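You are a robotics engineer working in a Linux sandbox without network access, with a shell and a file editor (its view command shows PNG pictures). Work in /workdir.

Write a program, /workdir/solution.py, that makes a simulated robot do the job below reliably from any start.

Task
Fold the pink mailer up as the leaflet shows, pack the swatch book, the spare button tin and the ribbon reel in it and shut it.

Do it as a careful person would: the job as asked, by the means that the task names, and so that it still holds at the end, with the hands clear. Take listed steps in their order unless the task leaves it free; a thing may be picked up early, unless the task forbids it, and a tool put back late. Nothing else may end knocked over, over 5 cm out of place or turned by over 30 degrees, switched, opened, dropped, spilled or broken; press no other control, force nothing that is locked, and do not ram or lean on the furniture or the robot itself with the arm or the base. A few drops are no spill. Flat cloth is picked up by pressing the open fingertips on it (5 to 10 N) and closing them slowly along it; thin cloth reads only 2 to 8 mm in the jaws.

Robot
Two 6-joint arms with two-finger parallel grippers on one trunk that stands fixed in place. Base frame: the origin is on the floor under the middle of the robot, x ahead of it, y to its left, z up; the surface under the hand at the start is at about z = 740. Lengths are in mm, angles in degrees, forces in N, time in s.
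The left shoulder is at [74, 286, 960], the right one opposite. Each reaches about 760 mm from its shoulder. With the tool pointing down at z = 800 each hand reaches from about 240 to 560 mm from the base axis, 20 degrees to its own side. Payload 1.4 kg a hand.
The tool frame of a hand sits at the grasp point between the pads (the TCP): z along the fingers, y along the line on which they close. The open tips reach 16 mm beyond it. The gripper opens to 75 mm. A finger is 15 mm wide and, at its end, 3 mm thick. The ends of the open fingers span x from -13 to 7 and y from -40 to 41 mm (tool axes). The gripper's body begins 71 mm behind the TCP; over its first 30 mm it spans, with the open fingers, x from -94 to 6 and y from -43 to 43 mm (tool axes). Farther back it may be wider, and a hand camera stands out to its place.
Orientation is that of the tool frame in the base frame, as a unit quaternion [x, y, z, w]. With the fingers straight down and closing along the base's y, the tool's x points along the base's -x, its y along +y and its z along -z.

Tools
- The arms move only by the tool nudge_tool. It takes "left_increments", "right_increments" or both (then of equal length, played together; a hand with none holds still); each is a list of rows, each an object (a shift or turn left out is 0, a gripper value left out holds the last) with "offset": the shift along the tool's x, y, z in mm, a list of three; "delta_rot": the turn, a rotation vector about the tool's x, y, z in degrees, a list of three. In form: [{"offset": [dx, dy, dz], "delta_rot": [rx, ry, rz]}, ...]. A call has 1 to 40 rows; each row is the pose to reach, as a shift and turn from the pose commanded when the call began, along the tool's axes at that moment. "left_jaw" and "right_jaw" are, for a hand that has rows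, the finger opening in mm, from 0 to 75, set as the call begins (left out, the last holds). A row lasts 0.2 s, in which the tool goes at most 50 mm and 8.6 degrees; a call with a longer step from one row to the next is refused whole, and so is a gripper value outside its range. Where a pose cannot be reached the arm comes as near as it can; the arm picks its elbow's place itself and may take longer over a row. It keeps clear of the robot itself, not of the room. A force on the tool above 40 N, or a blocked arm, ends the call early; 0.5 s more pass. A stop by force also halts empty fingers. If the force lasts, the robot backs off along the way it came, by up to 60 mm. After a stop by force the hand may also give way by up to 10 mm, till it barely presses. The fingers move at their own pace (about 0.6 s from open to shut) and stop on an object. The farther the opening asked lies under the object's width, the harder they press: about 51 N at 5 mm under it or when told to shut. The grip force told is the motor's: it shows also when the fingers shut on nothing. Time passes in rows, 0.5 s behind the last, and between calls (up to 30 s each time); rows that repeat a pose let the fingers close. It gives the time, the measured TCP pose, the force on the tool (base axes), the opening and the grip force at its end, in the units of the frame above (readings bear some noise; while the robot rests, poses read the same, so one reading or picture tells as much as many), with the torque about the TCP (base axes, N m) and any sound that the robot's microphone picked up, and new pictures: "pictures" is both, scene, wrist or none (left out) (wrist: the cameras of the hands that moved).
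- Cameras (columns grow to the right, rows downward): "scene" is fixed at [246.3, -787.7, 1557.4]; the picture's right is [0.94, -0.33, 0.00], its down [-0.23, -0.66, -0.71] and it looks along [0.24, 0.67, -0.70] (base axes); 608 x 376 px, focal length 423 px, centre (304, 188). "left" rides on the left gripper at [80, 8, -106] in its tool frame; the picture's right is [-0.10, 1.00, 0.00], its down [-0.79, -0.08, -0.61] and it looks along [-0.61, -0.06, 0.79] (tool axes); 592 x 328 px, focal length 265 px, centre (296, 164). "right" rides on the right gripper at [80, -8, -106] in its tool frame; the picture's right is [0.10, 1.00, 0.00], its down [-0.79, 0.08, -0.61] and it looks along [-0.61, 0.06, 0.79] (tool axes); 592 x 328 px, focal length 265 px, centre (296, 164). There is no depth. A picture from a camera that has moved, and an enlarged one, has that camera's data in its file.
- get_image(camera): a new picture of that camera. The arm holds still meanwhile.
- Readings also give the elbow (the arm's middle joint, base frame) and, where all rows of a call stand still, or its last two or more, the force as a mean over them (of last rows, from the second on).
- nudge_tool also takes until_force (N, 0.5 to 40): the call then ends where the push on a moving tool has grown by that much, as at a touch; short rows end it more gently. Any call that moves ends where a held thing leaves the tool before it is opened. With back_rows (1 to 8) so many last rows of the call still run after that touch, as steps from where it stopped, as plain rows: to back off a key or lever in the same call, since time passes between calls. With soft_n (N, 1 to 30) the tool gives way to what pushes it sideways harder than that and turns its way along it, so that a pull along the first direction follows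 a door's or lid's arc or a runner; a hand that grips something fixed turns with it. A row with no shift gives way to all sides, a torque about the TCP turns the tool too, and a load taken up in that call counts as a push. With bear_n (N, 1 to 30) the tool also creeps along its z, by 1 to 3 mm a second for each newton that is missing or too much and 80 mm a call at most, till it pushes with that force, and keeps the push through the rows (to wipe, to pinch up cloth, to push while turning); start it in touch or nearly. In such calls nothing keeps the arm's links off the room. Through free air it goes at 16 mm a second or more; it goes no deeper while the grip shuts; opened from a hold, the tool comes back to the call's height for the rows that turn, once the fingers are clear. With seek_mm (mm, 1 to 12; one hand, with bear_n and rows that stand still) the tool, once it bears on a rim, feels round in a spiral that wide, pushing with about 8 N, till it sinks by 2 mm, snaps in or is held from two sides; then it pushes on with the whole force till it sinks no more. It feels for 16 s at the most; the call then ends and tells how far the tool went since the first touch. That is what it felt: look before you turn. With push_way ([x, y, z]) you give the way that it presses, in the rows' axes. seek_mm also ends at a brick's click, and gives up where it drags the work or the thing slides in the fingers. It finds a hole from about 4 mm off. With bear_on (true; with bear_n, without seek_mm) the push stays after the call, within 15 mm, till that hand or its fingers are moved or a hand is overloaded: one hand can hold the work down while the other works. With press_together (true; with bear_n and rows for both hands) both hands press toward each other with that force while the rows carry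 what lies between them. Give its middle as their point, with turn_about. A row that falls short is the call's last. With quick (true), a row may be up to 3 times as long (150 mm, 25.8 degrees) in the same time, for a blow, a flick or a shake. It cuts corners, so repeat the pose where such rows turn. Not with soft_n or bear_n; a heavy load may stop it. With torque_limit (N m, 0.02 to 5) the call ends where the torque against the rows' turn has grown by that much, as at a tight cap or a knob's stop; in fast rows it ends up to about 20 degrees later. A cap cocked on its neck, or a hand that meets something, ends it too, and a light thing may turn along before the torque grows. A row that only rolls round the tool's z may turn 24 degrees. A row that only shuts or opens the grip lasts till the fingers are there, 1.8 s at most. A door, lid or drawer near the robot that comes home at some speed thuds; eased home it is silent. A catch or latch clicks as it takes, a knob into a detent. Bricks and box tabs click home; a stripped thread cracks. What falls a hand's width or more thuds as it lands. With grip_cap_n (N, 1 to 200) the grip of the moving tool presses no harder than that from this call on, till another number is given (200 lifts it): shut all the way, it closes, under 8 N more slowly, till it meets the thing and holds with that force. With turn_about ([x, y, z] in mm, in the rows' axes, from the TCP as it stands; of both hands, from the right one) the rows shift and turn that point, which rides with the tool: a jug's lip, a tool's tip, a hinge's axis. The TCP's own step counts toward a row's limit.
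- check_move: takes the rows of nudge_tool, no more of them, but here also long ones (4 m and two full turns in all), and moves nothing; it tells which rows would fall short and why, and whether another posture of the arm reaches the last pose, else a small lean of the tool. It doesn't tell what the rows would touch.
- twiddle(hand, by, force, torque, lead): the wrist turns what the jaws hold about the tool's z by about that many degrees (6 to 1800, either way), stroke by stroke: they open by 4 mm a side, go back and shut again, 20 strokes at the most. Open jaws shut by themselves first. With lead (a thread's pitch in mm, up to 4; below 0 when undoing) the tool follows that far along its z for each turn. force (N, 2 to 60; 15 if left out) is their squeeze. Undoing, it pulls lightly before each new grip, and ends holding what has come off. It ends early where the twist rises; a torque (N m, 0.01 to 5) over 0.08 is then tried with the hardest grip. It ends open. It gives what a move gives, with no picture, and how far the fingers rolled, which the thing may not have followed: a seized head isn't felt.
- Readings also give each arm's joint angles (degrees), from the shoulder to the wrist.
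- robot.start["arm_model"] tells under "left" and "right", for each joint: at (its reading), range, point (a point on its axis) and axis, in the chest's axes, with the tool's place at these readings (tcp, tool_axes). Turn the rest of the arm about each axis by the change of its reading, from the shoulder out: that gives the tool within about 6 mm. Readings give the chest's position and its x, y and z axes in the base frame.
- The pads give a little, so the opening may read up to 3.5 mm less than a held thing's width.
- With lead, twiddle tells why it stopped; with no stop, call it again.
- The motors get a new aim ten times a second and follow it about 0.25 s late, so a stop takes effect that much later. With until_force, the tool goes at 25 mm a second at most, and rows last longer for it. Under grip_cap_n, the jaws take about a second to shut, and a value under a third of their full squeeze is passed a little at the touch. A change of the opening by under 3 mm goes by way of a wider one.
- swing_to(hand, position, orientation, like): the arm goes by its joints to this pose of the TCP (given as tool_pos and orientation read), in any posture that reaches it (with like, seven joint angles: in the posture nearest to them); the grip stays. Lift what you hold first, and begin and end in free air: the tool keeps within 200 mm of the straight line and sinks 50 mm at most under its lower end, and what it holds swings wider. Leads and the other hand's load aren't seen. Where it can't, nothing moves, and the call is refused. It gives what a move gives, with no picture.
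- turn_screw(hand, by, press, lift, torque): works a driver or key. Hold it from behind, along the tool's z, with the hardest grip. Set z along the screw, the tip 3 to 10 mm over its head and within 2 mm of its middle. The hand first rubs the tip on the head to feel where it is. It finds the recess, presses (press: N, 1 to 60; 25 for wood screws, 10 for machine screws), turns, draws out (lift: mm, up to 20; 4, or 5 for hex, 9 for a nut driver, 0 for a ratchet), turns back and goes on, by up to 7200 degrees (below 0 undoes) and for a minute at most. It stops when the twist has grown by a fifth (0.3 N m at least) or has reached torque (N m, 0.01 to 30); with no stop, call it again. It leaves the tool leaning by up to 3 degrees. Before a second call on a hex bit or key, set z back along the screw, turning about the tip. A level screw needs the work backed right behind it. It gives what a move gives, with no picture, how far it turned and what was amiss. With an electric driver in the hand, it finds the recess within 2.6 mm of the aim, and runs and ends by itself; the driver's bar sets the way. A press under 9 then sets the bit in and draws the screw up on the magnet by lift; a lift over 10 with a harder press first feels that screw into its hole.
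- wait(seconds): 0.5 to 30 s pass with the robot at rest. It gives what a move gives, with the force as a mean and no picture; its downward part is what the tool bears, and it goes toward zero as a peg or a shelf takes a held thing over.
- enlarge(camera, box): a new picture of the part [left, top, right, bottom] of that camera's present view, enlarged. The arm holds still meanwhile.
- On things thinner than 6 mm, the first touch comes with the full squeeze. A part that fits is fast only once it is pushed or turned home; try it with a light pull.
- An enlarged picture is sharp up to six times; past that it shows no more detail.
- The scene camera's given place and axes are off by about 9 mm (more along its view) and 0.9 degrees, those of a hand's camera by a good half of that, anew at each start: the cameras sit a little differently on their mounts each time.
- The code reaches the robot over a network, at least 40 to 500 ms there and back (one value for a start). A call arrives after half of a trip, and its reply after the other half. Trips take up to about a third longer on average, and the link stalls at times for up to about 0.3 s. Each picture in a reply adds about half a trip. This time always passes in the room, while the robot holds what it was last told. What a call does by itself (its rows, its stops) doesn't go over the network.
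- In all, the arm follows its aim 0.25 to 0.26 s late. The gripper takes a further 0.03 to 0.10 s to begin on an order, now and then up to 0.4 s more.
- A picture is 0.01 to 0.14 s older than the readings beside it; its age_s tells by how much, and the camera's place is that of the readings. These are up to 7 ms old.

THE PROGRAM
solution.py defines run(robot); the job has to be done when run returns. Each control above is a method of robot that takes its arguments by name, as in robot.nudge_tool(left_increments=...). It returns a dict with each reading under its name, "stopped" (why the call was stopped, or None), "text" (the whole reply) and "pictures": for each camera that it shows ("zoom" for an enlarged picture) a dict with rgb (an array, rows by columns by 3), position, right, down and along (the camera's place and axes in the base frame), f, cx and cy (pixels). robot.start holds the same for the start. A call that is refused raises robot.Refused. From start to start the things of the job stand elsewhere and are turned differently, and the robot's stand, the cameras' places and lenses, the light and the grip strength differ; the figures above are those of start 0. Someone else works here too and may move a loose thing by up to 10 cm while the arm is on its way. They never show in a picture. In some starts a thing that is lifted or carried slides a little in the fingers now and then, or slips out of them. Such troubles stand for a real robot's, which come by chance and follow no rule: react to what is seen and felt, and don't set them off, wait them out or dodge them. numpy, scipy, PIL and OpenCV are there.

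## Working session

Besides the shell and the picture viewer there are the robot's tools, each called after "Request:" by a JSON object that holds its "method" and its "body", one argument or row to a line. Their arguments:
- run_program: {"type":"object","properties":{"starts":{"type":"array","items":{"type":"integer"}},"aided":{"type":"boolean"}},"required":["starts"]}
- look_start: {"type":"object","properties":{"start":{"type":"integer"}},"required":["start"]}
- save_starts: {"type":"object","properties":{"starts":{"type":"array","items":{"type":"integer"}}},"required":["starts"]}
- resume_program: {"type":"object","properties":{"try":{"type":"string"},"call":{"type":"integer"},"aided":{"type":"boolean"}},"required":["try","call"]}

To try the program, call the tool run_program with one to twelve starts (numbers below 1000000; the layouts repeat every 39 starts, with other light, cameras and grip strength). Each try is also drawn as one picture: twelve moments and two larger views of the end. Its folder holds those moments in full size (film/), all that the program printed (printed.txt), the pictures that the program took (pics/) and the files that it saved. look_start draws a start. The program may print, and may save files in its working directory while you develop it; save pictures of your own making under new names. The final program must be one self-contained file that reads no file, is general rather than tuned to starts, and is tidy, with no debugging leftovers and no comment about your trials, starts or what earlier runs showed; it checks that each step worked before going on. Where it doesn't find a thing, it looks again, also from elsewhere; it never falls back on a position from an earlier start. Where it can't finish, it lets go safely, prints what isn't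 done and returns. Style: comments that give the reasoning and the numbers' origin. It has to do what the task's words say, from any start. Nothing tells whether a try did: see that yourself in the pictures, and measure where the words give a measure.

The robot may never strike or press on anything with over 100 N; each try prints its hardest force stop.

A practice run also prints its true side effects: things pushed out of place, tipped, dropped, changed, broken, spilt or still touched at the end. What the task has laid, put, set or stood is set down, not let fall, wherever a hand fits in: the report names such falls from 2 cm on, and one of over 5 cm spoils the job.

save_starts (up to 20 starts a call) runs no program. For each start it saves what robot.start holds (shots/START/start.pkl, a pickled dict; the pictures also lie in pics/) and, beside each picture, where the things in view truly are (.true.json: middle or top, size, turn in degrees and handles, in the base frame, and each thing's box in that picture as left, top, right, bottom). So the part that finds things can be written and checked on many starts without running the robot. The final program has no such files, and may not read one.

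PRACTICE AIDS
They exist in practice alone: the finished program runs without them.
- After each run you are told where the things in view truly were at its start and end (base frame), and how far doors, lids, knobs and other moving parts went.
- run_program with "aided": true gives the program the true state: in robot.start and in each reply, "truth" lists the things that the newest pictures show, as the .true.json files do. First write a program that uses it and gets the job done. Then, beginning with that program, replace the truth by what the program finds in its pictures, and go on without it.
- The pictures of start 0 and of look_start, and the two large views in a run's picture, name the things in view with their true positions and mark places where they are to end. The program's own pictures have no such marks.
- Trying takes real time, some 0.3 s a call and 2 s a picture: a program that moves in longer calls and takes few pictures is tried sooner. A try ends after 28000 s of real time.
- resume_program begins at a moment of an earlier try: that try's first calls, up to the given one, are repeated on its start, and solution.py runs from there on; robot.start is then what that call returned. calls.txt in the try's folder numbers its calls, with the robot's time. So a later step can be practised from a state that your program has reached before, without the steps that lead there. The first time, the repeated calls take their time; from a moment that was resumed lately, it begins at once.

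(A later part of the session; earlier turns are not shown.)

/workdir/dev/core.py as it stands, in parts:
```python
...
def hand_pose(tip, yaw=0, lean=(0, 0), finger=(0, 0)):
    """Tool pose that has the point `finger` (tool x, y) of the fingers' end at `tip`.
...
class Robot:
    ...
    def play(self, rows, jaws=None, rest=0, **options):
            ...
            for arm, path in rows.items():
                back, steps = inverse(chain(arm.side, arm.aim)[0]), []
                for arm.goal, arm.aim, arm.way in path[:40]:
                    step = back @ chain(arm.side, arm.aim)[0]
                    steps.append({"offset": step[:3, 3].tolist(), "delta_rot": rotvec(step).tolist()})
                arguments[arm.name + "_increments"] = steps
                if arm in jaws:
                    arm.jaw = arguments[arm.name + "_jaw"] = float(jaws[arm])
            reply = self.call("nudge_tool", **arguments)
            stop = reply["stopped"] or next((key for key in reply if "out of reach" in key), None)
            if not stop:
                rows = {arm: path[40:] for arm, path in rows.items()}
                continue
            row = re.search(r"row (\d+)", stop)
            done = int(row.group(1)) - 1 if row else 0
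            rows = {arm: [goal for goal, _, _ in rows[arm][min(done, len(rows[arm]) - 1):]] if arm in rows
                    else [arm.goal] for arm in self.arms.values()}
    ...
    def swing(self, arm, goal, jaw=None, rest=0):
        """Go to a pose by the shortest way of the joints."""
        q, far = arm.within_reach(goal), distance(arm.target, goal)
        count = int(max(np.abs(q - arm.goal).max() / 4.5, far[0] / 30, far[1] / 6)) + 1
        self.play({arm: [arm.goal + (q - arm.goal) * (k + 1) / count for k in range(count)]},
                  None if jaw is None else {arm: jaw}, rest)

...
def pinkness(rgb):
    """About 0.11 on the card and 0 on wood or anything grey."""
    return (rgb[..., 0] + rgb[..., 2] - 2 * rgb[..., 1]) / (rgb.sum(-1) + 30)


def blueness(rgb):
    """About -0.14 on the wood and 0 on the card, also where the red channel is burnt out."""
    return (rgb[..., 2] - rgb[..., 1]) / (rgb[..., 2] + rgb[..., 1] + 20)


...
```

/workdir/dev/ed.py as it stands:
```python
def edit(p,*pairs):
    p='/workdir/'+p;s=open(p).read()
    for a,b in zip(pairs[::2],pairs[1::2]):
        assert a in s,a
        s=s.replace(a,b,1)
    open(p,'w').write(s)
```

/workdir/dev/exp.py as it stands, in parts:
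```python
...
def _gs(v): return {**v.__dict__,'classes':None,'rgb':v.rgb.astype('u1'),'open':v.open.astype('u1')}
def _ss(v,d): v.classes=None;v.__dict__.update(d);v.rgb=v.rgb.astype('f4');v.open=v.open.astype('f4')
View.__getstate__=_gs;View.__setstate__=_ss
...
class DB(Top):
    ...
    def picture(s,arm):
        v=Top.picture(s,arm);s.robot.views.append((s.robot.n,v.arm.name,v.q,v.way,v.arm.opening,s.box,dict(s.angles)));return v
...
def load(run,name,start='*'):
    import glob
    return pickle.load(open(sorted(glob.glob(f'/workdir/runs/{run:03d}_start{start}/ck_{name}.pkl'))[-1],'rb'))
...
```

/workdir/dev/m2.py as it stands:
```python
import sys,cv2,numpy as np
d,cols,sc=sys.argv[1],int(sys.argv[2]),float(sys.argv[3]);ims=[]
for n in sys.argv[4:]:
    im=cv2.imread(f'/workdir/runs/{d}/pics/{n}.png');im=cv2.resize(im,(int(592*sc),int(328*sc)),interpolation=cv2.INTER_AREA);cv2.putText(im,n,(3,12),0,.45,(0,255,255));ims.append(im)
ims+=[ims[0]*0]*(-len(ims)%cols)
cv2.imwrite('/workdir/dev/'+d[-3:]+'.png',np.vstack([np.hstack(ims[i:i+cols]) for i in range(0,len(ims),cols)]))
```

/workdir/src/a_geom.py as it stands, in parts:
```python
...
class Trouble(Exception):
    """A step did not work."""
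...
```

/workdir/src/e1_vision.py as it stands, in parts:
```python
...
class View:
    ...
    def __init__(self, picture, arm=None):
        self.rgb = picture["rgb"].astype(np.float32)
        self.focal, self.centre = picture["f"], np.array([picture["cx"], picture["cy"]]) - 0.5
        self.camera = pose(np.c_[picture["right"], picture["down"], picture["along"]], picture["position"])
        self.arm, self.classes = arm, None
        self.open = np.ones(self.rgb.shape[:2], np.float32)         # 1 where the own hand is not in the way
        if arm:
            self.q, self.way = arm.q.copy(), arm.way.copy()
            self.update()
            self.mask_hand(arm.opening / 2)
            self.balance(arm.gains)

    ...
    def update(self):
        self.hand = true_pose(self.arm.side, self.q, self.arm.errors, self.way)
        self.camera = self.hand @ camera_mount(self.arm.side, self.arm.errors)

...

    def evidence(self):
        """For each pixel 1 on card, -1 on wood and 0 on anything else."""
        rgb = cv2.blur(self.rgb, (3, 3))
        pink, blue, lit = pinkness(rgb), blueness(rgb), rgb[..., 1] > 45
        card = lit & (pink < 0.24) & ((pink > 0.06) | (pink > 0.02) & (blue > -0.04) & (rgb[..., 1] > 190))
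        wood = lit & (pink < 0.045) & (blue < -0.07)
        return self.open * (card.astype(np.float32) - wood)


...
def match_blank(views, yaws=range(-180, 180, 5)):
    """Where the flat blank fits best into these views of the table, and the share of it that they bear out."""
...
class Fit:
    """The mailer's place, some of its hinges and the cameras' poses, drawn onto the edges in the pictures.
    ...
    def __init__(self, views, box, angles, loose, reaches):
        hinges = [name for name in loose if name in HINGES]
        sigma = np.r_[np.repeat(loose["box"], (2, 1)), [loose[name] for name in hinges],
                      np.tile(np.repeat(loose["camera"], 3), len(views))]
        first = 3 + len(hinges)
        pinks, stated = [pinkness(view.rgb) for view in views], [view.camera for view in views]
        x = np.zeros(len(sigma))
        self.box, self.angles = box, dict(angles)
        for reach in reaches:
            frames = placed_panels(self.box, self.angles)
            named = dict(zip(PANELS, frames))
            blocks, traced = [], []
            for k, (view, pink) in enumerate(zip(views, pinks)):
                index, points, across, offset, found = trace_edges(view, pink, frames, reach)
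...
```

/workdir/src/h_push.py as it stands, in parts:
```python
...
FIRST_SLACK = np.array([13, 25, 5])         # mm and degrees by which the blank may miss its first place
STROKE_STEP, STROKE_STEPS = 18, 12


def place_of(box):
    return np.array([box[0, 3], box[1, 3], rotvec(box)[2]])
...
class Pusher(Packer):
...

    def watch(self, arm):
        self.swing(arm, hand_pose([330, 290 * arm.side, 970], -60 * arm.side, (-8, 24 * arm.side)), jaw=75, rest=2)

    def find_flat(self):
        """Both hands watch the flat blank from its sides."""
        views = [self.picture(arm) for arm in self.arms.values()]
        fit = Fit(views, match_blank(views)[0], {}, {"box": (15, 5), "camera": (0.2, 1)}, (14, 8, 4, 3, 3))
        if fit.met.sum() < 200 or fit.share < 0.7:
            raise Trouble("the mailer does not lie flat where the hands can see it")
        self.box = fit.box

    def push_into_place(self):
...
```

View /workdir/dev/a.png

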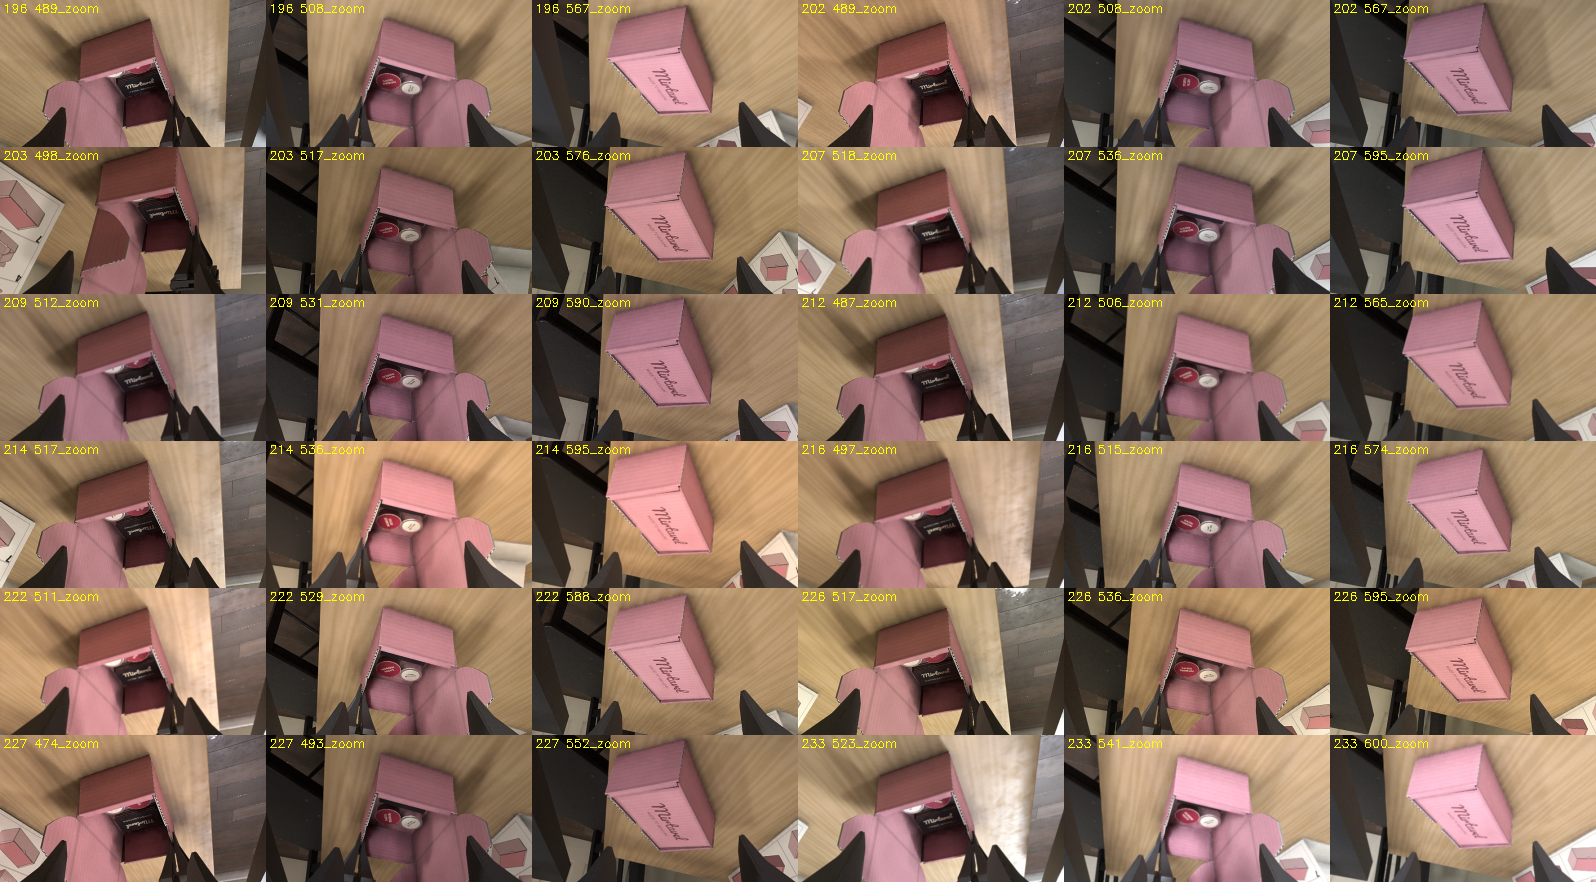

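```bash
cd /workdir; cat src/e2_calibrate.py | sed -n 1,193p; cat > dev/t30.py <<'E'
import sys;sys.path.insert(0,'/workdir/dev')
from core import *
import json
im=cv2.imread('/workdir/runs/082_start201/pics/216_left.png')[...,::-1]
print(json.load(open('/workdir/runs/082_start201/pics/216_left.json')))
for p in [(300,110),(330,110),(350,110),(380,110),(400,110),(300,140),(250,130),(250,150),(200,130),(330,150),(300,165),(170,60),(400,30),(470,60),(350,70),(200,20)]:
    v=im[p[1]-1:p[1]+2,p[0]-1:p[0]+2].reshape(-1,3).mean(0);print(p,v.round(),pinkness(v).round(3),blueness(v).round(3))
E
python3 dev/t30.py; cat dev/harness.py | head -60
```

```text
# ---------------------------------------------------------------- learning the arms' errors

FINGER_ENDS = np.array([[5.4, -38.8, 15.6], [5.4, 38.8, 15.6]])     # the open fingers' corners that the camera sees
NEAR = 500                                  # until the table has been seen, the hands stay this near to the robot
UNMODELLED = np.diag(np.repeat([0.08, 0.4], 3) ** 2)                # of a camera's pose, in deg and mm


def find_finger_end(view, guess):
    """The upper end of the dark finger near this pixel, if it stands against something light."""
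    column, row = np.round(guess).astype(int) - 22
    light = cv2.resize(view.rgb[row:row + 48, column:column + 44].mean(-1), None, fx=6, fy=6,
                       interpolation=cv2.INTER_CUBIC)
    if np.percentile(light[:36], 5) < 85:
        return None
    dark = light < (np.median(light[:60]) + np.percentile(light, 4)) / 2
    labels = cv2.connectedComponents(dark.astype(np.uint8))[1]
    if not labels[-1].any():
        return None
    finger = labels == np.bincount(labels[-1][labels[-1] > 0]).argmax()
    top = finger.any(1).argmax()
    end = np.flatnonzero(finger[min(top + 9, len(finger) - 1)])
    if top < 10 or len(end) > 60:
        return None
    return np.array([column + (end.mean() + 0.5) / 6, row + top / 6]) - 0.5


def least_squares(misfit, sigma, rounds=6):
    """Gauss-Newton on unknowns that lie round 0 with these sigmas. `misfit` gives rows; a row far off counts less."""
    x = np.zeros(len(sigma))
    for turn in range(rounds):
        rows = misfit(x)
        slopes = np.array([(misfit(x + step) - rows).ravel() * 1e3 for step in np.diag(sigma * 1e-3)]).T
        weight = np.repeat(1 / (1 + (rows ** 2).mean(1) / (4 + 1e4 * 0.05 ** turn)), rows.shape[1])
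        x -= sigma * np.linalg.solve(slopes.T @ (slopes * weight[:, None]) + np.eye(len(x)),
                                     slopes.T @ (weight * rows.ravel()) + x / sigma)
    return x


class Looker(Robot):
    def picture(self, arm):
        return View(self.call("get_image", camera=arm.name)["pictures"][arm.name], arm)

    def way_is_free(self, arm, tool):
        """Whether a swing to this pose stays near the robot and clear of it, and well above the table."""
        q, room = arm.solve(tool)
        if room < 8:
            return False
        for share in np.linspace(1, 0.1, 10):
            hand = arm.pose_at(arm.goal + share * (q - arm.goal))
            balls = apply(hand, np.r_[HAND_BALLS[:, :3], [[0, -40, TIP], [0, 40, TIP]]])
            radii = np.r_[HAND_BALLS[:, 3], 0, 0]
            if (arm.room(hand) < 4 or (balls[:, 2] - radii).min() < TABLE + 50
                    or (balls[:, 0] + radii - (balls[:, 2] - TABLE) / 4).max() > NEAR):
                return False
        return True

    def survey(self, arm):
        """Pictures that together cover the hand's own side of the table. The hand ends parked."""
        for x, y, z, yaw, lean in ((370, 370, 960, -60, (0, 8)), (370, 220, 960, -70, (0, 0)), (340, 230, 950, 35, (-15, 0)),
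                                   (370, 400, 940, -5, (-20, 0)), (290, 440, 940, 0, (0, 0)), (330, 400, 930, -35, (0, 0))):
            hand = hand_pose([x, y * arm.side, z], yaw * arm.side, (lean[0], lean[1] * arm.side))
            self.swing(arm, hand, jaw=75, rest=2)
            yield self.picture(arm)

    def tour(self, arm, count, seed=0):
        """Pictures of the flat blank from postures like those of the work: low, and leaning to the hand's side."""
        chance, outline, views = np.random.default_rng(seed), apply(self.box, OUTLINE), []
        for attempt in range(20000):
            lean = chance.normal((-8, 14 * arm.side), 22)
            tool = hand_pose(chance.uniform((250, -90, 800), (500, 250, 910)) * [1, arm.side, 1],
                             arm.side * chance.uniform(-120, 60), lean)
            local = apply(inverse(tool @ camera_mount(arm.side, arm.errors)), outline)
            across, down = local[:, :2].T / np.maximum(local[:, 2], 1)
            # The picture reaches to 1.1 and 0.6 of the focal length; the fingers cover much of its lower half.
            shown = (np.abs(across) < 1.05) & (down > -0.56) & (down < np.where(np.abs(across) < 0.27, 0.4, 0.03))
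            if np.linalg.norm(lean) < 55 and shown.mean() > 0.45 - attempt / 1e5 and self.way_is_free(arm, tool):
                self.swing(arm, tool, rest=2)
                views.append(self.picture(arm))
                if len(views) == count:
                    break
        self.rise(arm, 150)
        self.park(arm)
        return views

    def sight_blank(self, view):
        """The camera's pose against the flat blank, or None if the picture shows too little of it."""
        box, _ = match_blank([view], rotvec(self.box)[2] + np.arange(-12, 13, 4))
        fit = Fit([view], box, {}, {"box": (1e-3, 1e-3), "camera": (4, 25)}, (24, 16, 10, 6, 4, 3, 3))
        if fit.met.sum() < 120 or fit.share < 0.75:
            return None
        scale = np.linalg.cholesky(np.linalg.inv(fit.covariance[3:, 3:] + UNMODELLED)).T
        return view, gravity_torque(view.arm.side, view.q), fit, scale

    def sight_all(self, views, sightings):
        """Try the views that gave no sighting yet, by what is now known of the arms. Counts each arm's sightings."""
        for view in views:
            view.update()
            if view not in sightings and (sighting := self.sight_blank(view)):
                sightings[view] = sighting
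        return {arm: sum(view.arm is arm for view in sightings) for arm in self.arms.values()}

    def learn_errors(self, views):
        """A wrist may be off by more than the search for edges reaches, so the errors are learnt in two rounds."""
        sightings = {}
        for arm in self.arms.values():
            for pitch, roll in ((0, 0), (6, 0), (-6, 0), (0, 6), (0, -6)):
                arm.errors[3], arm.errors[5] = pitch, roll
                if self.sight_all([view for view in views if view.arm is arm], sightings)[arm] >= 5:
                    break
        self.adjust(sightings.values())
        counts = self.sight_all(views, sightings)
        for seed in (1, 2):
            if min(counts.values()) < 10:
                views += self.tour(min(counts, key=counts.get), 8, seed)
                counts = self.sight_all(views, sightings)
        if min(counts.values()) < 6 or self.adjust(sightings.values()) > 2:
            raise Trouble("the arms' errors could not be learnt")
        for view in views:
            view.update()

    def adjust(self, sightings):
        """Fit both arms' errors and the blank's place to the sightings, and the cameras' mounts to the fingers.

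        Gives the usual misfit that is left, in sigmas.
        """
        count, rough, ends, known = len(ARM_SIGMA), self.box, {}, {}
        for arm in self.arms.values():
            views = [view for view, *_ in sightings if view.arm is arm]
            found = [[find_finger_end(view, end) for end in view.project(apply(view.hand, FINGER_ENDS))]
                     for view in views]
            found = [pair for pair in found if all(end is not None for end in pair)]
            if not found:
                raise Trouble(f"the {arm.name} camera did not see enough of the mailer to learn the arm's errors")
            ends[arm] = (np.median(found, axis=0) - views[0].centre) / views[0].focal, views[0].focal

        def unpack(x):
            box = shifted(rough @ pose(rot([0, 0, x[-1]])), [x[-3], x[-2], 0])
            return box, {self.left: x[:count], self.right: x[count:2 * count]}

        def rows_of(arm, errors, box):
            mount, rows = camera_mount(arm.side, errors), []
            for view, load, fit, scale in sightings:
                if view.arm is arm:
                    camera = fit.box @ inverse(box) @ true_pose(arm.side, view.q, errors, view.way, load) @ mount
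                    seen = fit.cameras[0]
                    rows.append(scale @ np.r_[rotvec(seen[:3, :3] @ camera[:3, :3].T), seen[:3, 3] - camera[:3, 3]])
            local = apply(inverse(mount), FINGER_ENDS)
            # The fingers' ends are found to about 0.4 pixels.
            return rows + [np.r_[(local[:, :2] / local[:, 2:] - ends[arm][0]).ravel() * ends[arm][1] / 0.4, 0, 0]]

        def misfit(x):
            box, errors = unpack(x)
            keys = {arm: (arm, errors[arm].tobytes(), box.tobytes()) for arm in errors}
            for arm, key in keys.items():
                if key not in known:
                    known[key] = rows_of(arm, errors[arm], box)
            return np.concatenate([known[key] for key in keys.values()])

        x = least_squares(misfit, np.r_[ARM_SIGMA, ARM_SIGMA, 30, 30, 5])
        self.box, errors = unpack(x)
        for arm in errors:
            arm.errors = errors[arm]
        self.misfit = misfit(x)  # DEV
        return np.median(np.abs(misfit(x)))

    def calibrate(self):
        """Find the blank, then use it as the target from which the arms' errors are learnt."""
        start = self.robot.start["pictures"]
        views = [View(start[name], arm) for name, arm in self.arms.items()]
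        for arm in self.arms.values():
            self.park(arm)
        for arm in self.arms.values():
            views += self.survey(arm)
            own = [view for view in views if view.arm is arm]
            arm.gains = colour_gains(own)
            for view in own:
                view.balance(arm.gains)
        scene = View(start["scene"])
        scene.balance(colour_gains([scene]))
        self.box, share = match_blank(views + [scene])
        if share < 0.5:                     # look again from lower down, aiming at the middle of the hands' reach
            self.box = box_pose(400, 0, -90)
            for arm in self.arms.values():
                views += self.tour(arm, 4)
            self.box, share = match_blank(views)
        if share < 0.5:
            raise Trouble("the mailer was not found")
        for arm in self.arms.values():
            views += self.tour(arm, 12)
        self.learn_errors(views)
        return views
{'position': [290.6, 405.7, 1048.3], 'right': [0.9359, 0.3518, -0.0191], 'down': [0.1831, -0.4395, 0.8794], 'along': [0.3009, -0.8265, -0.4757], 'f': 264.8, 'cx': 296.0, 'cy': 164.0, 'age_s': 0.044}
(300, 110) [254. 254. 254.] 0.0 0.001
(330, 110) [255. 246. 249.] 0.015 0.005
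(350, 110) [255. 248. 251.] 0.012 0.005
(380, 110) [254. 221. 165.] -0.035 -0.139
(400, 110) [252. 213. 158.] -0.026 -0.141
(300, 140) [249. 225. 224.] 0.032 -0.002
(250, 130) [254. 254. 254.] -0.001 -0.001
(250, 150) [254. 241. 182.] -0.066 -0.134
(200, 130) [254. 214. 163.] -0.016 -0.128
(330, 150) [252. 226. 230.] 0.04 0.007
(300, 165) [254. 209. 154.] -0.013 -0.141
(170, 60) [254. 190. 192.] 0.1 0.005
(400, 30) [254. 204. 208.] 0.078 0.01
(470, 60) [217. 177. 129.] -0.013 -0.146
(350, 70) [255. 217. 222.] 0.06 0.013
(200, 20) [198. 160. 124.] 0.002 -0.119
"""dev harness: logging + checkpoints"""
import pickle,os,sys,glob,time
import numpy as np,cv2
cv2.setNumThreads(1)
from PIL import Image
np.set_printoptions(precision=1,suppress=True,linewidth=220)
def say(*a):
    with open('log.txt','a') as f: print(*a,file=f)
class Proxy:
    def __init__(s,robot,n=0):
        s._r=robot;s.start=robot.start;s.Refused=robot.Refused;s.n=n;s.log={n:robot.start};s.truth={};s._take(robot.start);s.hook=None;s.stops=[];s.views=[];s.looks=[]
    def _take(s,r):
        for x in r.get('truth') or []: s.truth[x['name'].replace('pink mailer','').strip()]=dict(x,n=s.n)
    def __getattr__(s,name):
        if name.startswith('_'): raise AttributeError(name)
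        def f(**k):
            r=getattr(s._r,name)(**k);s.n+=1;s.log[s.n]=dict(r,tool=name,pictures={k:{**p,'rgb':None,'jpg':cv2.imencode('.jpg',p['rgb'],[1,92])[1]} for k,p in (r.get('pictures') or {}).items()});s._take(r)
            return r
        return f
    def save(s): pickle.dump(s.log,open('log.pkl','wb'));pickle.dump(s.stops,open('stops.pkl','wb'));pickle.dump(s.views,open('views.pkl','wb'));pickle.dump(s.looks,open('looks.pkl','wb'))
```

```bash
cd /workdir; cp -r src bak/src_v2; for s in 207 214 216 209; do echo "== $s"; awk '{if($4=="swing_to" && p!="swing_to") printf "%s@%s(z%d) ", $1,$2,z; if($4=="enlarge") z++; p=$4} END{print ""}' runs/081_start$s/calls.txt; done; cat dev/ed.py; cat dev/t2.py | head -70
```

```text
== 207
153@365.1(z0) 321@784.7(z12) 365@869.5(z15) 
== 214
410@873.7(z19) 
== 216
345@770.5(z15) 349@775.3(z15) 
== 209
307@751.1(z12) 
def edit(p,*pairs):
    p='/workdir/'+p;s=open(p).read()
    for a,b in zip(pairs[::2],pairs[1::2]):
        assert a in s,a
        s=s.replace(a,b,1)
    open(p,'w').write(s)
from dry import *
import sys,os
SH=float(os.environ.get('SH',0))
D=Dry(box_pose(*map(float,sys.argv[1:4])));D.left.wall=float(sys.argv[4]);D.right.wall=555
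D.first=np.array(eval(os.environ['F']));y=D.first[1]+float(os.environ.get('D',86));D.detour=[(405, y - 20, -25), (384, y, -45), (372, y - 5, -65), (374, y - 86, -82), (378+abs(SH)/3, SH, -90)];D.locked=set();D.shutting=(360+abs(SH)/3,-40+SH,-50)
for a in D.arms.values():
    g=D.survey(a);D.picture=lambda a:None;list(g);del D.picture;D.watch(a)
D.fold_back();D.fold_front();D.bring_round()
if len(sys.argv)>5:
    D.fold_sides()
    D.table=np.full(GRID.shape[:2],99.);D.things=make_things(D.table)
    for t,p in zip(D.things,[(320,D.left.wall-78,135),(310,-440,0),(312,-360,0)]):
        t.place=lying(*p);t.arm=D.left if p[1]>0 else D.right
    def take(t,l):
        g,m=D.best_grasp(t,t.place,l);print(t.name,m);t.grasp=g;D.swing(t.arm,above(t.place@g,70));D.move(t.arm,shifted(t.place@g,24*EZ),jaw=t.width)
    D.take=take;D.holds=lambda t:setattr(t.arm,'load',t) or True;D.card=True
    D.pack_all()
    for t in D.things[:2]:
        a=t.arm;D.move(a,D.side(a)((190,-40,120),0,(0,-16)))
        try: D.lies_inside(t)
        except StopIteration: pass
        D.move(a,D.side(a)((190,-40,135),0,(0,-16)));D.park(a)
    D.card=False
    D.fold_flaps();D.shut()
```

```bash
cd /workdir; cat src/g_items.py; cat src/d_blank.py | sed -n 1,62p
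```

```text
# ---------------------------------------------------------------- the three things

# Where each thing goes on the mailer's floor: x, the y at which it is lowered and that to which it is slid, and
# the lean at which the hand fits between the front wall and the upright lid. The fingers need 51 mm to a side
# wall, the tuck flap 5 mm behind the front wall. Only a tin that touches the back wall leaves the reel room enough.
BERTHS = {"swatch book": (-30, 3, 0, 20), "spare button tin": (30, 20, 31, 32), "ribbon reel": (30, -25, -20, 16)}


def grasp_of(yaw, lean):
    """The hand in a thing's frame. It leans to its camera's side only, so that both fingertips stay level."""
    return hand_pose((0, 0, 3 + lean / 10), yaw, (-lean * cosd(yaw), -lean * sind(yaw)))


def above(hand, height):
    """A leaning hand draws back as it rises, or the thing under it would leave its camera's picture."""
    way = EZ - hand[:3, 2]
    return shifted(hand, height * way / way[2])


class Packer(LidFolder):
    def plan_places(self, views):
        """Choose where the blank is folded first, and its way from there round to face the robot."""
        self.table = free_table(views, self.box)
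        # A cabinet stands 20 mm beyond the table's left end, a chair 150 mm beyond the right one. What seems much
        # nearer than the table's half length is no end, but the near edge of a table that stands at a slant.
        for arm, gap in ((self.left, 15), (self.right, 130)):
            end = np.median(np.where(self.table > 0, arm.side * GRID[..., 1], 0).max(1)[55:95])
            arm.wall = gap + end if end > 330 else WALL
        room = np.where(GRID[..., 0] > 300, self.table, 99)     # the blank may hang over the table's near edge

        def clearance(places, points, enough):
            return min(enough, *(look_up(room, apply(box_pose(*place), points)).min() for place in places))

        def borne(place):
            """This place or one a little farther from the table's edge, so that all of the floor can be pressed."""
            corners = np.pad(PANELS["floor"].outline, ((0, 0), (0, 1)))
            return max((np.add(place, (abs(y) / 3, y, 0)) for y in (0, 15, -15, 30, -30)),
                       key=lambda place: min(5, look_up(self.table, apply(box_pose(*place), corners)).min()))

        self.shutting = borne((360, -40, -50))          # turned so, the upright lid is within the left hand's reach
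        # The first folds need both the front wall and the far end of the lid in reach, and the blank clear of the
        # robot's stand. It is turned to the left where the leaflet stands in the way of its right flap.
        y = min(114, self.left.wall - 512)
        self.first = np.array(max(((409, y, -8), (409, y, -2), (409, y, 4), (409, y + 12, 8)),
                                  key=lambda place: clearance([place], OUTLINE, 35)))
        facing = borne((378, 0, -90))
        self.detour = max(([(405, y - 20, -25), (384, y, -45), (372, y - 5, -65), (374, y - 86, -82), facing]
                           for y in (y + 86, y + 116, y + 146)),
                          key=lambda places: clearance(places, OUTLINE[np.abs(OUTLINE[:, 1]) < 60], 30))
        # These spots lie beyond all that the blank and the hands sweep while they fold.
        self.left.aside, self.right.aside = (300, max(520, self.detour[1][1] + 320)), (320, -440)

    def find_things(self, views):
        self.things = make_things(self.table)
        for thing in self.things:
            place, score = thing.search(views)
            thing.place = thing.refine(views, place)[0] if score > 0.45 else None
        for thing in self.things:
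            if thing.place is None:
                self.seek(thing, self.arms.values())
            thing.arm = self.left if thing.place[1, 3] > 0 else self.right

    def seek(self, thing, arms):
        """Look for a thing all over the table."""
        views = []
        for view in (view for arm in arms for view in self.survey(arm)):
            views.append(view)
            place, score = thing.search(views)
            if score > 0.62:
                break
        if score < 0.42:
            raise Trouble(f"the {thing.name} was not found")
        thing.place = thing.refine(views, place)[0]

    def clearance(self, hand):
        """How far the hand stays from the mailer and from the leaflet, which leans back by 30 degrees."""
        balls = apply(hand, HAND_BALLS[:, :3])
        rim = rim_at(self.box, self.angles)
        feet = balls - 0.45 * (balls[:, 2:] - TABLE) * EX
        room = np.where(feet[:, 0] > 450, look_up(self.table, feet), 99)
        return (np.minimum(room, np.linalg.norm(balls[:, None] - rim, axis=2).min(1)) - HAND_BALLS[:, 3]).min()

    def best_grasp(self, thing, place, leans):
        """The grasp that leaves the most room to the arm and the fingers, and its merit (below 0: none will do)."""
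        others = [other for other in self.things if other is not thing]
        prints = np.array([[x, y * (thing.width / 2 + 11), TIP] for x in (-20, -7, 6) for y in (-1, 1)])

        def merit(yaw, lean):
            hand = place @ grasp_of(yaw, lean)
            fingers = apply(hand, prints)
            free = min([other.gap(fingers).min() for other in others] + [self.clearance(hand), 15])
            room = min([thing.arm.room(above(hand, up)) for up in (0, 35, 70)] + [12])
            on_card = panel_at(apply(inverse(self.box), fingers)).any() and not self.angles
            return min(free + 3, 2 * room - 4) + 0.3 * (free + room) - lean / 5 - 4 * on_card

        best = max((merit(yaw, lean), yaw, lean) for yaw in range(0, 360, 15 if thing.round else 180) for lean in leans)
        return grasp_of(*best[1:]), best[0]

    def holds(self, thing):
        """A thing may slip out at any time. The pads give, so the opening reads a little under its width."""
        thing.arm.load = thing if abs(thing.arm.opening - thing.width + 1) < 5 else None
        return thing.arm.load is not None

    def release(self, thing, jaw):
        self.grip(thing.arm, jaw, grip_cap_n=200)
        thing.arm.load = None

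    def take(self, thing, leans):
        """Pick a thing up, after a look from above and one from close by, since it may have been moved meanwhile."""
        for _ in range(8):
            thing.grasp, _ = self.best_grasp(thing, thing.place, leans)
            with contextlib.suppress(Stopped):
                seen, shift = self.close_in(thing)
                if seen and shift > 12:                 # it lies a little aside: plan the grasp anew
                    self.rise(thing.arm, 70)
                    continue
                if seen and self.lift(thing):
                    return
            self.find_again(thing)
        raise Trouble(f"the {thing.name} could not be picked up")

    def close_in(self, thing):
        """Bring the open fingers over a thing. Tells whether it was seen, and how far from where it was expected."""
        arm, views = thing.arm, []
        # From close by the hand's shadow dulls the colours, so a poorer match is enough there.
        for approach, height, enough in ((self.swing, 70, 0.55), (self.move, 24, 0.35)):
            approach(arm, above(thing.place @ thing.grasp, height), jaw=75, rest=2)
            views.append(self.picture(arm))
            place, score = thing.refine(views[-1:], thing.place)
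            shift = distance(place, thing.place)[0]
            if score < enough or shift > 12:
                thing.place = place
                break
            thing.place = thing.refine(views, thing.place)[0]
        return score >= enough, shift

    def lift(self, thing):
        arm, hand = thing.arm, thing.place @ thing.grasp
        self.move(arm, shifted(hand, 20 * EZ), hand, jaw=thing.width + 20, step=6)
        if arm.pose[2, 3] > hand[2, 3] + 7:             # a finger stands on it
            return False
        self.grip(arm, 0, grip_cap_n=25)
        self.move(arm, shifted(hand, 24 * EZ), step=10)
        return self.holds(thing)

    def set_down(self, thing, place):
        self.move(thing.arm, place @ thing.grasp, step=7)
        self.release(thing, thing.width + 18)
        self.rise(thing.arm, 70)
        thing.place = lying(*place[:2, 3]) if thing.round else place

    def put_back(self, thing):
        """Return a carried thing to where it was taken from, over the top of the mailer's walls."""
        self.rise(thing.arm, 100)
        self.move(thing.arm, *(above(thing.place @ thing.grasp, height) for height in (90, 24)))
        self.set_down(thing, thing.place)

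    def find_again(self, thing):
        arm = thing.arm
        if arm.load:
            self.put_back(thing)
        self.rise(arm, 20)
        self.release(thing, 75)
        self.rise(arm, 130)
        self.seek(thing, [arm])

    def free_spot(self, thing):
        """The place nearest to the side of the table where a thing has room and can be taken up again for packing."""
        arm, size = thing.arm, math.hypot(thing.length, thing.width) / 2 if not thing.round else thing.width / 2
        room = np.min([other.gap(GRID) - 22 for other in self.things if other is not thing] + [self.table], axis=0)
        card = (panel_at(apply(inverse(self.box), GRID)) == 0).astype(np.uint8)
        room = np.minimum(room, CELL * cv2.distanceTransform(card, cv2.DIST_L2, 5) - 10)
        far = np.linalg.norm(GRID[..., :2] - arm.aside, axis=-1) + 20 * np.maximum(size + 15 - room, 0)
        far += np.maximum(290 - GRID[..., 0], 0)        # nearer than this the hand is cramped by its own shoulder
        return GRID.reshape(-1, 3)[far.argmin(), :2]

    def feels_table(self, thing, place):
        """A wooden floor can pass for the table in the pictures. In free air, 10 N let the hand sink by over 13 mm."""
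        arm, hand = thing.arm, place @ thing.grasp
        self.move(arm, hand, (hand, -10 * EZ), step=7)
        if arm.pose[2, 3] > hand[2, 3] - 9:
            return True
        gap = np.linalg.norm(GRID - place[:3, 3], axis=-1) - distance(place, thing.place)[0] / 2
        np.minimum(self.table, gap, out=self.table)
        return False

    def set_aside(self, thing):
        arm, lean = thing.arm, BERTHS[thing.name][3]

        def merit(place):
            """The carry has to be within reach, and so has the book's grasp for packing later."""
            room = min(arm.room(between(thing.place, place, share) @ thing.grasp) for share in (0.35, 0.7, 1))
            later = 0 if thing.round else min(self.best_grasp(thing, place, (lean,))[1], 15)
            return 3 * min(room, 8) + later - distance(place, thing.place)[1] / 50

        for _ in range(4):
            self.take(thing, (0, 12, 24, 36))
            spot = self.free_spot(thing)
            goal = max((lying(*spot, yaw) for yaw in range(0, 360, 15)), key=merit)
            with contextlib.suppress(Stopped):
                self.move(arm, shifted(goal @ thing.grasp, 24 * EZ))
                if self.holds(thing) and self.feels_table(thing, goal):
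                    self.set_down(thing, goal)
                    return
            self.holds(thing)
            self.find_again(thing)
        raise Trouble(f"the {thing.name} could not be moved out of the way")

    def clear_table(self):
        """The things lie where the flat blank has to go, so they are put by the table's sides first."""
        for thing in sorted(self.things, key=lambda thing: -abs(thing.place[1, 3])):
            x, y = thing.place[:2, 3] - thing.arm.aside
            clear = y * thing.arm.side > (-75 if thing.round else -20) and x < 110
            if not clear or self.best_grasp(thing, thing.place, BERTHS[thing.name][3:])[1] < 8:
                self.set_aside(thing)
                self.park(thing.arm)

    def lies_inside(self, thing):
        """Look steeply down into the tray."""
        arm = thing.arm
        beside = self.side(arm)((200, -30, 140), 90, (8, -14))
        self.move(arm, beside, self.side(arm)((62, -12, 125), 90, (8, -12)), jaw=75, rest=2)
        views = [self.picture(arm)]
        self.move(arm, beside)
        return any(thing.refine(views, self.box @ pose(rot([0, 0, yaw]), CARD / 2 * EZ), 72)[1] > 0.45
                   for yaw in ((0,) if thing.round else range(0, 180, 30)))

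    def carry_in(self, thing):
        """Carry a thing to its berth, let go there and draw the hand out. Tells whether it lies in the tray.

        It is carried low as far as it can be, and enters the tray near the middle: if it has slid in the fingers,
        it then meets a wall's face and not its edge.
        """
        arm, (x, y, slid, lean) = thing.arm, BERTHS[thing.name]

        def hand(x, y, height):
            return Place(self.box)((x, y, CARD / 2 + 3 + lean / 10 + height), 0, (0, -lean))

        over, outside = hand(x, y / 3, 95), hand(-190 * arm.side, -40, 115)
        self.move(arm, hand(-210 * arm.side, -20, 22), step=30)
        if not self.holds(thing):
            return False
        for stations, step in (([hand(-165 * arm.side, -30, 95), over], 30),
                               ([hand(x, y / 3, 72), hand(x, y, 25), hand(x, y, 12)], 12),
                               ([hand(x, y, 0), (hand(x, slid, 0), 1.5 * self.box[:3, 1])], 5)):
            self.move(arm, *stations, step=step)
            if not self.holds(thing):
                break
        held = arm.load is not None
        if held and arm.pose[2, 3] > arm.target[2, 3] + THICKNESS + 10:     # it has caught on a wall
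            return False
        self.release(thing, thing.width + 8 if held else 0)
        self.rise(arm, 60)
        self.move(arm, over, outside, step=20)
        self.see((0, 0, 0), 150)
        return held or self.lies_inside(thing)

    def pack(self, thing):
        """The gripper's body brushes the lid, which would push the light tray away: the other hand holds that down."""
        arm, helper = thing.arm, self.other(thing.arm)
        self.hold_wall(helper, -22, -24)
        for _ in range(4):
            self.look(arm)
            self.take(thing, BERTHS[thing.name][3:])
            with contextlib.suppress(Stopped):
                if self.carry_in(thing):
                    self.let_up(helper, 50)
                    self.park(helper)
                    self.park(arm)
                    return
            self.holds(thing)
            self.find_again(thing)
            self.press(helper)
        raise Trouble(f"the {thing.name} could not be packed")

    def pack_all(self):
        for thing in self.things:
            self.pack(thing)


# ---------------------------------------------------------------- the mailer

# The mailer's frame: origin in the middle of the floor's card, x to the right wall, y to the lid, z up.
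# All measures are those of the die-cut blank, in mm.
TABLE = 740
CARD = 2.8
HALF_Y, HEIGHT = 56.5, 73


class Panel:
    def __init__(self, parent, pivot, axis, outline):
        self.parent = parent
        self.pivot, self.axis = np.array([*pivot, 0.]), np.array([*axis, 0.])
        self.outline = np.array(outline, float)     # counter-clockwise, as it lies in the flat blank


def make_panels():
    def mirrored(half):
        return half + [(-x, y) for x, y in half[::-1]]

    panels = {
        "floor": Panel(None, (0, 0), (0, 0), mirrored([(93.2, -56.5), (93.2, 56.5)])),
        "front": Panel("floor", (0, -56.5), (-1, 0),
                       mirrored([(0.1, -118.3), (7.8, -121.5), (11, -129.3), (90.7, -129.3), (90.7, -56.5)])),
        "back": Panel("floor", (0, 56.5), (1, 0), mirrored([(90.6, 56.5), (90.6, 129.6)])),
        "lid": Panel("back", (0, 129.6), (1, 0), mirrored([(83, 129.6), (83, 239.2)])),
        "tuck": Panel("lid", (0, 239.2), (1, 0), mirrored(
            [(77.7, 239.2), (77.7, 283.5), (76, 291.8), (71.3, 299), (64.2, 303.9), (55.8, 305.6)])),
    }
    ear = [(90, 59.8), (138.9, 59.8), (142.9, 63.8), (142.9, 111.5), (117.5, 125.7), (90, 127.4)]
    for end, sign in (("R", 1), ("L", -1)):
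        for name, parent, outline in (
                ("back ear", "back", ear),
                ("front ear", "front", [(x, -y) for x, y in ear[::-1]]),
                ("outer", "floor", [(93.2, -56.3), (98.2, -57.9), (166.4, -57.9), (166.4, 57.9), (98.2, 57.9),
                                    (93.2, 56.3)]),
                ("top", "outer " + end, [(166.4, -53.9), (173.2, -53.9), (173.2, 53.9), (166.4, 53.9)]),
                ("inner", "top " + end, [(173.2, -53.9), (245, -50.6), (245, 50.6), (173.2, 53.9)]),
                ("wing", "lid", [(82, 132.2), (92.3, 133.6), (103.4, 137.6), (115.9, 145.4), (132.5, 161.1),
                                 (146.4, 178.5), (146.4, 210), (82, 232.8)])):
            panels[f"{name} {end}"] = Panel(parent, (sign * outline[0][0], 0), (0, -sign),
                                            [(sign * x, y) for x, y in outline][::sign])
    return panels


PANELS = make_panels()
HINGES = [name for name in PANELS if name != "floor"]


def panel_frames(angles):
    """For each panel the map from its place in the flat blank to its place when folded by these angles."""
    frames = {"floor": np.eye(4)}
    for name in HINGES:
        panel = PANELS[name]
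        frames[name] = frames[panel.parent] @ turn_about(panel.pivot, panel.axis * angles.get(name, 0))
    return frames


def box_pose(x, y, yaw):
    return pose(rot([0, 0, yaw]), [x, y, TABLE + CARD / 2])
```

```bash
cd /workdir; sed -n 372,440p runs/081_start214/calls.txt | tr '\n' ';' | sed 's/nudge_tool/n/g; s/ s / /g'; echo; ls runs/081_start214/pics/*.png | xargs -n1 basename | sed 's/.png//' | awk -F_ '$1>400 && $1<500' | tr '\n' ' '; echo; sed -n 305,372p runs/081_start207/calls.txt | tr '\n' ';' | sed 's/nudge_tool/n/g; s/ s / /g'; cat dev/dry.py
```

```text
372 795.6 enlarge;373 797.8 n;374 799.8 n;375 803.0 n;376 804.0 n;377 806.8 n;378 809.2 n;379 809.3 get_image;380 809.4 enlarge;381 817.7 n;382 817.8 get_image;383 819.4 n;384 819.5 get_image;385 821.5 n;386 824.3 n;387 825.5 n;388 830.7 n;389 832.9 n;390 835.1 n;391 836.9 n;392 838.5 n;393 839.8 n;394 842.8 n;395 845.0 n;396 846.0 n;397 850.2 n;398 854.0 n;399 857.2 n;400 858.2 n;401 861.0 n;402 863.2 n;403 863.2 get_image;404 863.4 enlarge;405 869.1 n;406 869.2 get_image;407 870.7 n;408 870.8 get_image;409 872.9 n;410 873.7 swing_to;411 874.5 swing_to;412 875.3 n;413 876.9 n;414 878.5 n;415 884.3 n;416 884.3 get_image;417 891.3 n;418 891.4 get_image;419 893.1 n;420 893.2 get_image;421 895.0 n;422 897.6 n;423 898.8 n;424 901.6 n;425 903.8 n;426 906.2 n;427 908.5 n;428 910.1 n;429 911.3 n;430 914.3 n;431 915.1 n;432 916.1 n;433 920.2 n;434 924.1 n;435 927.3 n;436 928.3 n;437 931.1 n;438 933.3 n;439 933.4 get_image;440 933.5 enlarge;
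412_right 413_zoom 418_left 419_zoom 427_left 428_zoom 430_left 432_left 452_right 453_zoom 455_right 457_right 465_right 468_right 470_right 489_right 490_zoom 492_right 495_right 
305 756.7 n;306 757.0 get_image;307 757.4 enlarge;308 762.6 n;309 766.0 n;310 767.4 n;311 769.8 n;312 772.0 n;313 773.9 n;314 775.3 n;315 776.7 n;316 778.1 n;317 779.5 n;318 781.2 n;319 782.4 n;320 783.7 n;321 784.7 swing_to;322 785.6 swing_to;323 787.4 n;324 789.8 n;325 791.4 n;326 793.0 n;327 796.2 n;328 796.5 get_image;329 796.9 enlarge;330 799.2 n;331 800.6 n;332 802.4 n;333 804.4 n;334 807.2 n;335 809.2 n;336 811.2 n;337 813.4 n;338 815.6 n;339 815.9 get_image;340 816.3 enlarge;341 820.6 n;342 823.6 n;343 825.4 n;344 827.0 n;345 829.1 n;346 832.7 n;347 835.7 n;348 837.3 n;349 840.7 n;350 841.0 get_image;351 841.4 enlarge;352 846.3 n;353 849.7 n;354 851.1 n;355 853.5 n;356 855.7 n;357 857.9 n;358 859.3 n;359 860.7 n;360 862.0 n;361 863.9 n;362 865.1 n;363 866.8 n;364 868.3 n;365 869.5 swing_to;366 870.5 swing_to;367 872.2 n;368 873.6 n;369 875.5 n;370 878.7 n;371 881.1 n;372 882.9 n;"""kinematic dry run: reach, stand, leaflet, table, hand-hand"""
from plan import *
import core,sys,os
OTH=float(os.environ.get('OTH',20))
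Top=[c for c in vars(core).values() if isinstance(c,type) and issubclass(c,Robot)][-1]
class Dry(Top):
    def __init__(s,box,ang=None):
        s.arms={}
        for n,sd in SIDES.items():
            T=hand_pose([330,400*sd,930],-35*sd);s.arms[n]=Arm(n,{n+'_orientation':Rotation.from_matrix(T[:3,:3]).as_quat(),n+'_tool_pos':T[:3,3],n+'_opening':0,n+'_joint angles':[0]*7})
        s.left,s.right=s.arms['left'],s.arms['right'];s.box=box;s.sounds=[];s.angles=dict(ang or {});s.k=0;s.ims=[];s.state=None;s.rows=0;s.card=False
    def line(s,arm,stations,step=25,turn=6,push=(0,0,0)):
        out=[];last=arm.target
        for st in stations:
            g=st[0] if isinstance(st,tuple) else st;far,an=distance(last,g);n=max(1,int(max(far/25,an/8))+1)
            for t in np.arange(1,n+1)/n: out.append((between(last,g,t),np.array(st[1] if isinstance(st,tuple) else push,float)))
            last=g
        s.bad=[(arm.room(T,F),apply(inverse(s.box),apply(T,[0,0,TIP])),arm.solve(T)[0]) for T,F in out]
        return [b[2] for b in s.bad]
    def swing(s,arm,goal,jaw=None,**o):
        if jaw is not None: arm.jaw=arm.opening=jaw
        q=arm.solve(goal)[0];n=int(abs(q-arm.goal).max()/5)+1;s.play({arm:[arm.goal+(q-arm.goal)*(k+1)/n for k in range(n)]},swing=True)
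    def play(s,rows,jaws=None,rest=0,swing=False,**o):
        s.k+=1;fr=sys._getframe();
        while fr.f_code.co_name in('play','move','swing','grip','rise','park','hold','press_on','look_at','look'): fr=fr.f_back
        for a,j in (jaws or {}).items(): a.jaw=a.opening=j
        for a,path in rows.items():
            b=s.left if a is s.right else s.right;ot=cKDTree(np.concatenate(list(arm_cloud(b.side,b.q,b.jaw).values())));w={}
            for q in path:
                T=chain(a.side,q)[0];cl=arm_cloud(a.side,q,a.jaw);P=np.concatenate(list(cl.values()));tip=apply(inverse(s.box),apply(T,[0,0,TIP])).round()
                c={'room':(a.room(T) if swing else 99,8),'other':(ot.query(P[::3],distance_upper_bound=80)[0].min(),OTH),'leaflet':(room_gap(cl)[1],15),'wall':(a.wall-(P[:,1]*a.side).max(),25),'table':(min(v[:,2].min() for k,v in cl.items() if k[:3] not in('tip','fin'))-TABLE,10)}
                if swing or s.card:
                    for k,v in clear(cl,s.box,s.angles,() if swing or getattr(s,'free',0) else ('',),15).items():
                        if not swing and k[1] not in getattr(s,'only',PANELS): continue
                        if swing or k[0][:3]!='fin' or v<1: c['/'.join(k)]=(v,12 if k[0][:3]!='fin' or swing else 1)
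                for k,(v,lim) in c.items():
                    if v<lim and v<w.get(k,(99,))[0]: w[k]=(round(v),tip)
            if not swing and hasattr(s,'bad'):
                m=min(s.bad,key=lambda t:t[0])
                if m[0]<8: w['room']=(round(m[0]),m[1].round(),m[2].round())
                del s.bad
            if w: print(f'{fr.f_code.co_name}:{fr.f_lineno} {a.name[0]}',*[f'{k} {v[0]}@{v[1]}'+(f' q{v[2]}' if len(v)>2 else '') for k,v in sorted(w.items(),key=lambda t:t[1][0])[:4]])
            a.goal=a.aim=a.q=path[-1]
    def press_on(s,*a,**k): return True
    def see(s,*a): pass
    def look(s,arm,*h,far=220):
        NOM={'back':48 if s.angles.get('back',0)<40 else 83,'front':52 if s.angles.get('front',0)<50 else 88,'tuck':50,'lid':s.angles.get('lid',0)}
        for k in h: s.angles[k]=NOM.get(k,(25 if s.angles[k]<50 else 90) if k[:3]=='out' else s.angles[k] if k[:3] in('top','inn') else 91)
        c=s.card;s.card=True;s.free=True
        try: s.look_at(arm,h,far)
        except StopIteration: pass
        s.card=c;s.free=False
    def picture(s,arm): raise StopIteration
    def pinch(s,arm): arm.jaw=arm.opening=2.5;return True
    clicks=property(lambda s:2,lambda s,v:None)
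    def ckpt(s,*a): pass
    def snap(s,view=(200,35)): s.ims.append(draw([(a.side,a.q,a.jaw) for a in s.arms.values()],s.box,s.angles,view,size=(310,250),scale=.5,label=str(len(s.ims))))
```

```bash
cd /workdir; python3 dev/m2.py 081_start214 3 0.7 455_right 457_right 465_right 468_right 470_right 495_right
python3 - <<'E'
import sys;sys.path.insert(0,'/workdir/dev')
from ed import edit
edit('src/e1_vision.py',
'''        self.open = np.ones(self.rgb.shape[:2], np.float32)         # 1 where the own hand is not in the way
''','''        self.open = np.ones(self.rgb.shape[:2], np.float32)         # 1 where the own hand is not in the way
        # Glare burns the card out to white, while the wood keeps a quarter less blue than green.
        self.glare = (self.rgb[..., 0] > 245) & (self.rgb[..., 2] > 0.9 * self.rgb[..., 1])
''',
'''    def evidence(self):''','''    def pink(self):
        """The pinkness in which the card's edges are looked for. Glare counts as pale card."""
        pink = pinkness(self.rgb)
        return np.where(self.glare, np.maximum(pink, 0.06), pink)

    def evidence(self):''',
'[pinkness(view.rgb) for view in views]','[view.pink() for view in views]')
edit('src/h_push.py',
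'''    def watch(self, arm):
        self.swing(arm, hand_pose([330, 290 * arm.side, 970], -60 * arm.side, (-8, 24 * arm.side)), jaw=75, rest=2)
''','''    def watch(self, arm, spot=WATCH_SPOTS[0]):
        x, y, z, yaw, lean = spot
        self.swing(arm, hand_pose([x, y * arm.side, z], yaw * arm.side, (-8, lean * arm.side)), jaw=75, rest=2)
''',
'''        """Both hands watch the flat blank from its sides."""
        views = [self.picture(arm) for arm in self.arms.values()]
        fit = Fit(views, match_blank(views)[0], {}, {"box": (15, 5), "camera": (0.2, 1)}, (14, 8, 4, 3, 3))
        if fit.met.sum() < 200 or fit.share < 0.7:
            raise Trouble("the mailer does not lie flat where the hands can see it")
        self.box = fit.box
''','''        """Both hands watch the flat blank from its sides. Where too little of it shows, they look from elsewhere."""
        for spot, enough in zip(WATCH_SPOTS, (0.7, 0.6, 0.5)):
            for arm in self.arms.values():
                self.watch(arm, spot)
            views = [self.picture(arm) for arm in self.arms.values()]
            fit = Fit(views, match_blank(views)[0], {}, {"box": (15, 5), "camera": (0.2, 1)}, (14, 8, 4, 3, 3))
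            if fit.met.sum() > 200 and fit.share > enough:
                self.box = fit.box
                return
        raise Trouble("the mailer does not lie flat where the hands can see it")
''',
'''STROKE_STEP, STROKE_STEPS = 18, 12
''','''STROKE_STEP, STROKE_STEPS = 18, 12
# Where a hand watches the flat blank from: x, y to its own side, z, yaw and lean.
WATCH_SPOTS = (330, 290, 970, -60, 24), (370, 230, 960, -70, 4), (330, 380, 960, -55, 14)
''')
edit('dev/exp.py',"v.classes=None;v.__dict__.update(d);","v.classes=None;v.__dict__.update(d);v.glare=d.get('glare',(d['rgb'][...,0]>245)&(d['rgb'][...,2]>0.9*d['rgb'][...,1]));")
E
grep -n "watch(" src/*.py; ls dev/t*.py | tr '\n' ' '; grep -l looks.pkl dev/*.py
```

```text
src/h_push.py:145:    def watch(self, arm, spot=WATCH_SPOTS[0]):
src/h_push.py:153:                self.watch(arm, spot)
src/h_push.py:164:            self.watch(arm)
src/h_push.py:176:            self.watch(arm)
dev/t1.py dev/t10.py dev/t11.py dev/t12.py dev/t13.py dev/t14.py dev/t15.py dev/t16.py dev/t17.py dev/t18.py dev/t19.py dev/t2.py dev/t20.py dev/t21.py dev/t22.py dev/t23.py dev/t24.py dev/t25.py dev/t3.py dev/t30.py dev/t4.py dev/t5.py dev/t6.py dev/t7.py dev/t8.py dev/t9.py dev/tipfit.py dev/tips.py dev/tmpl.py dev/truebox.py dev/tx.py dev/harness.py
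dev/lk.py
dev/lt.py
```

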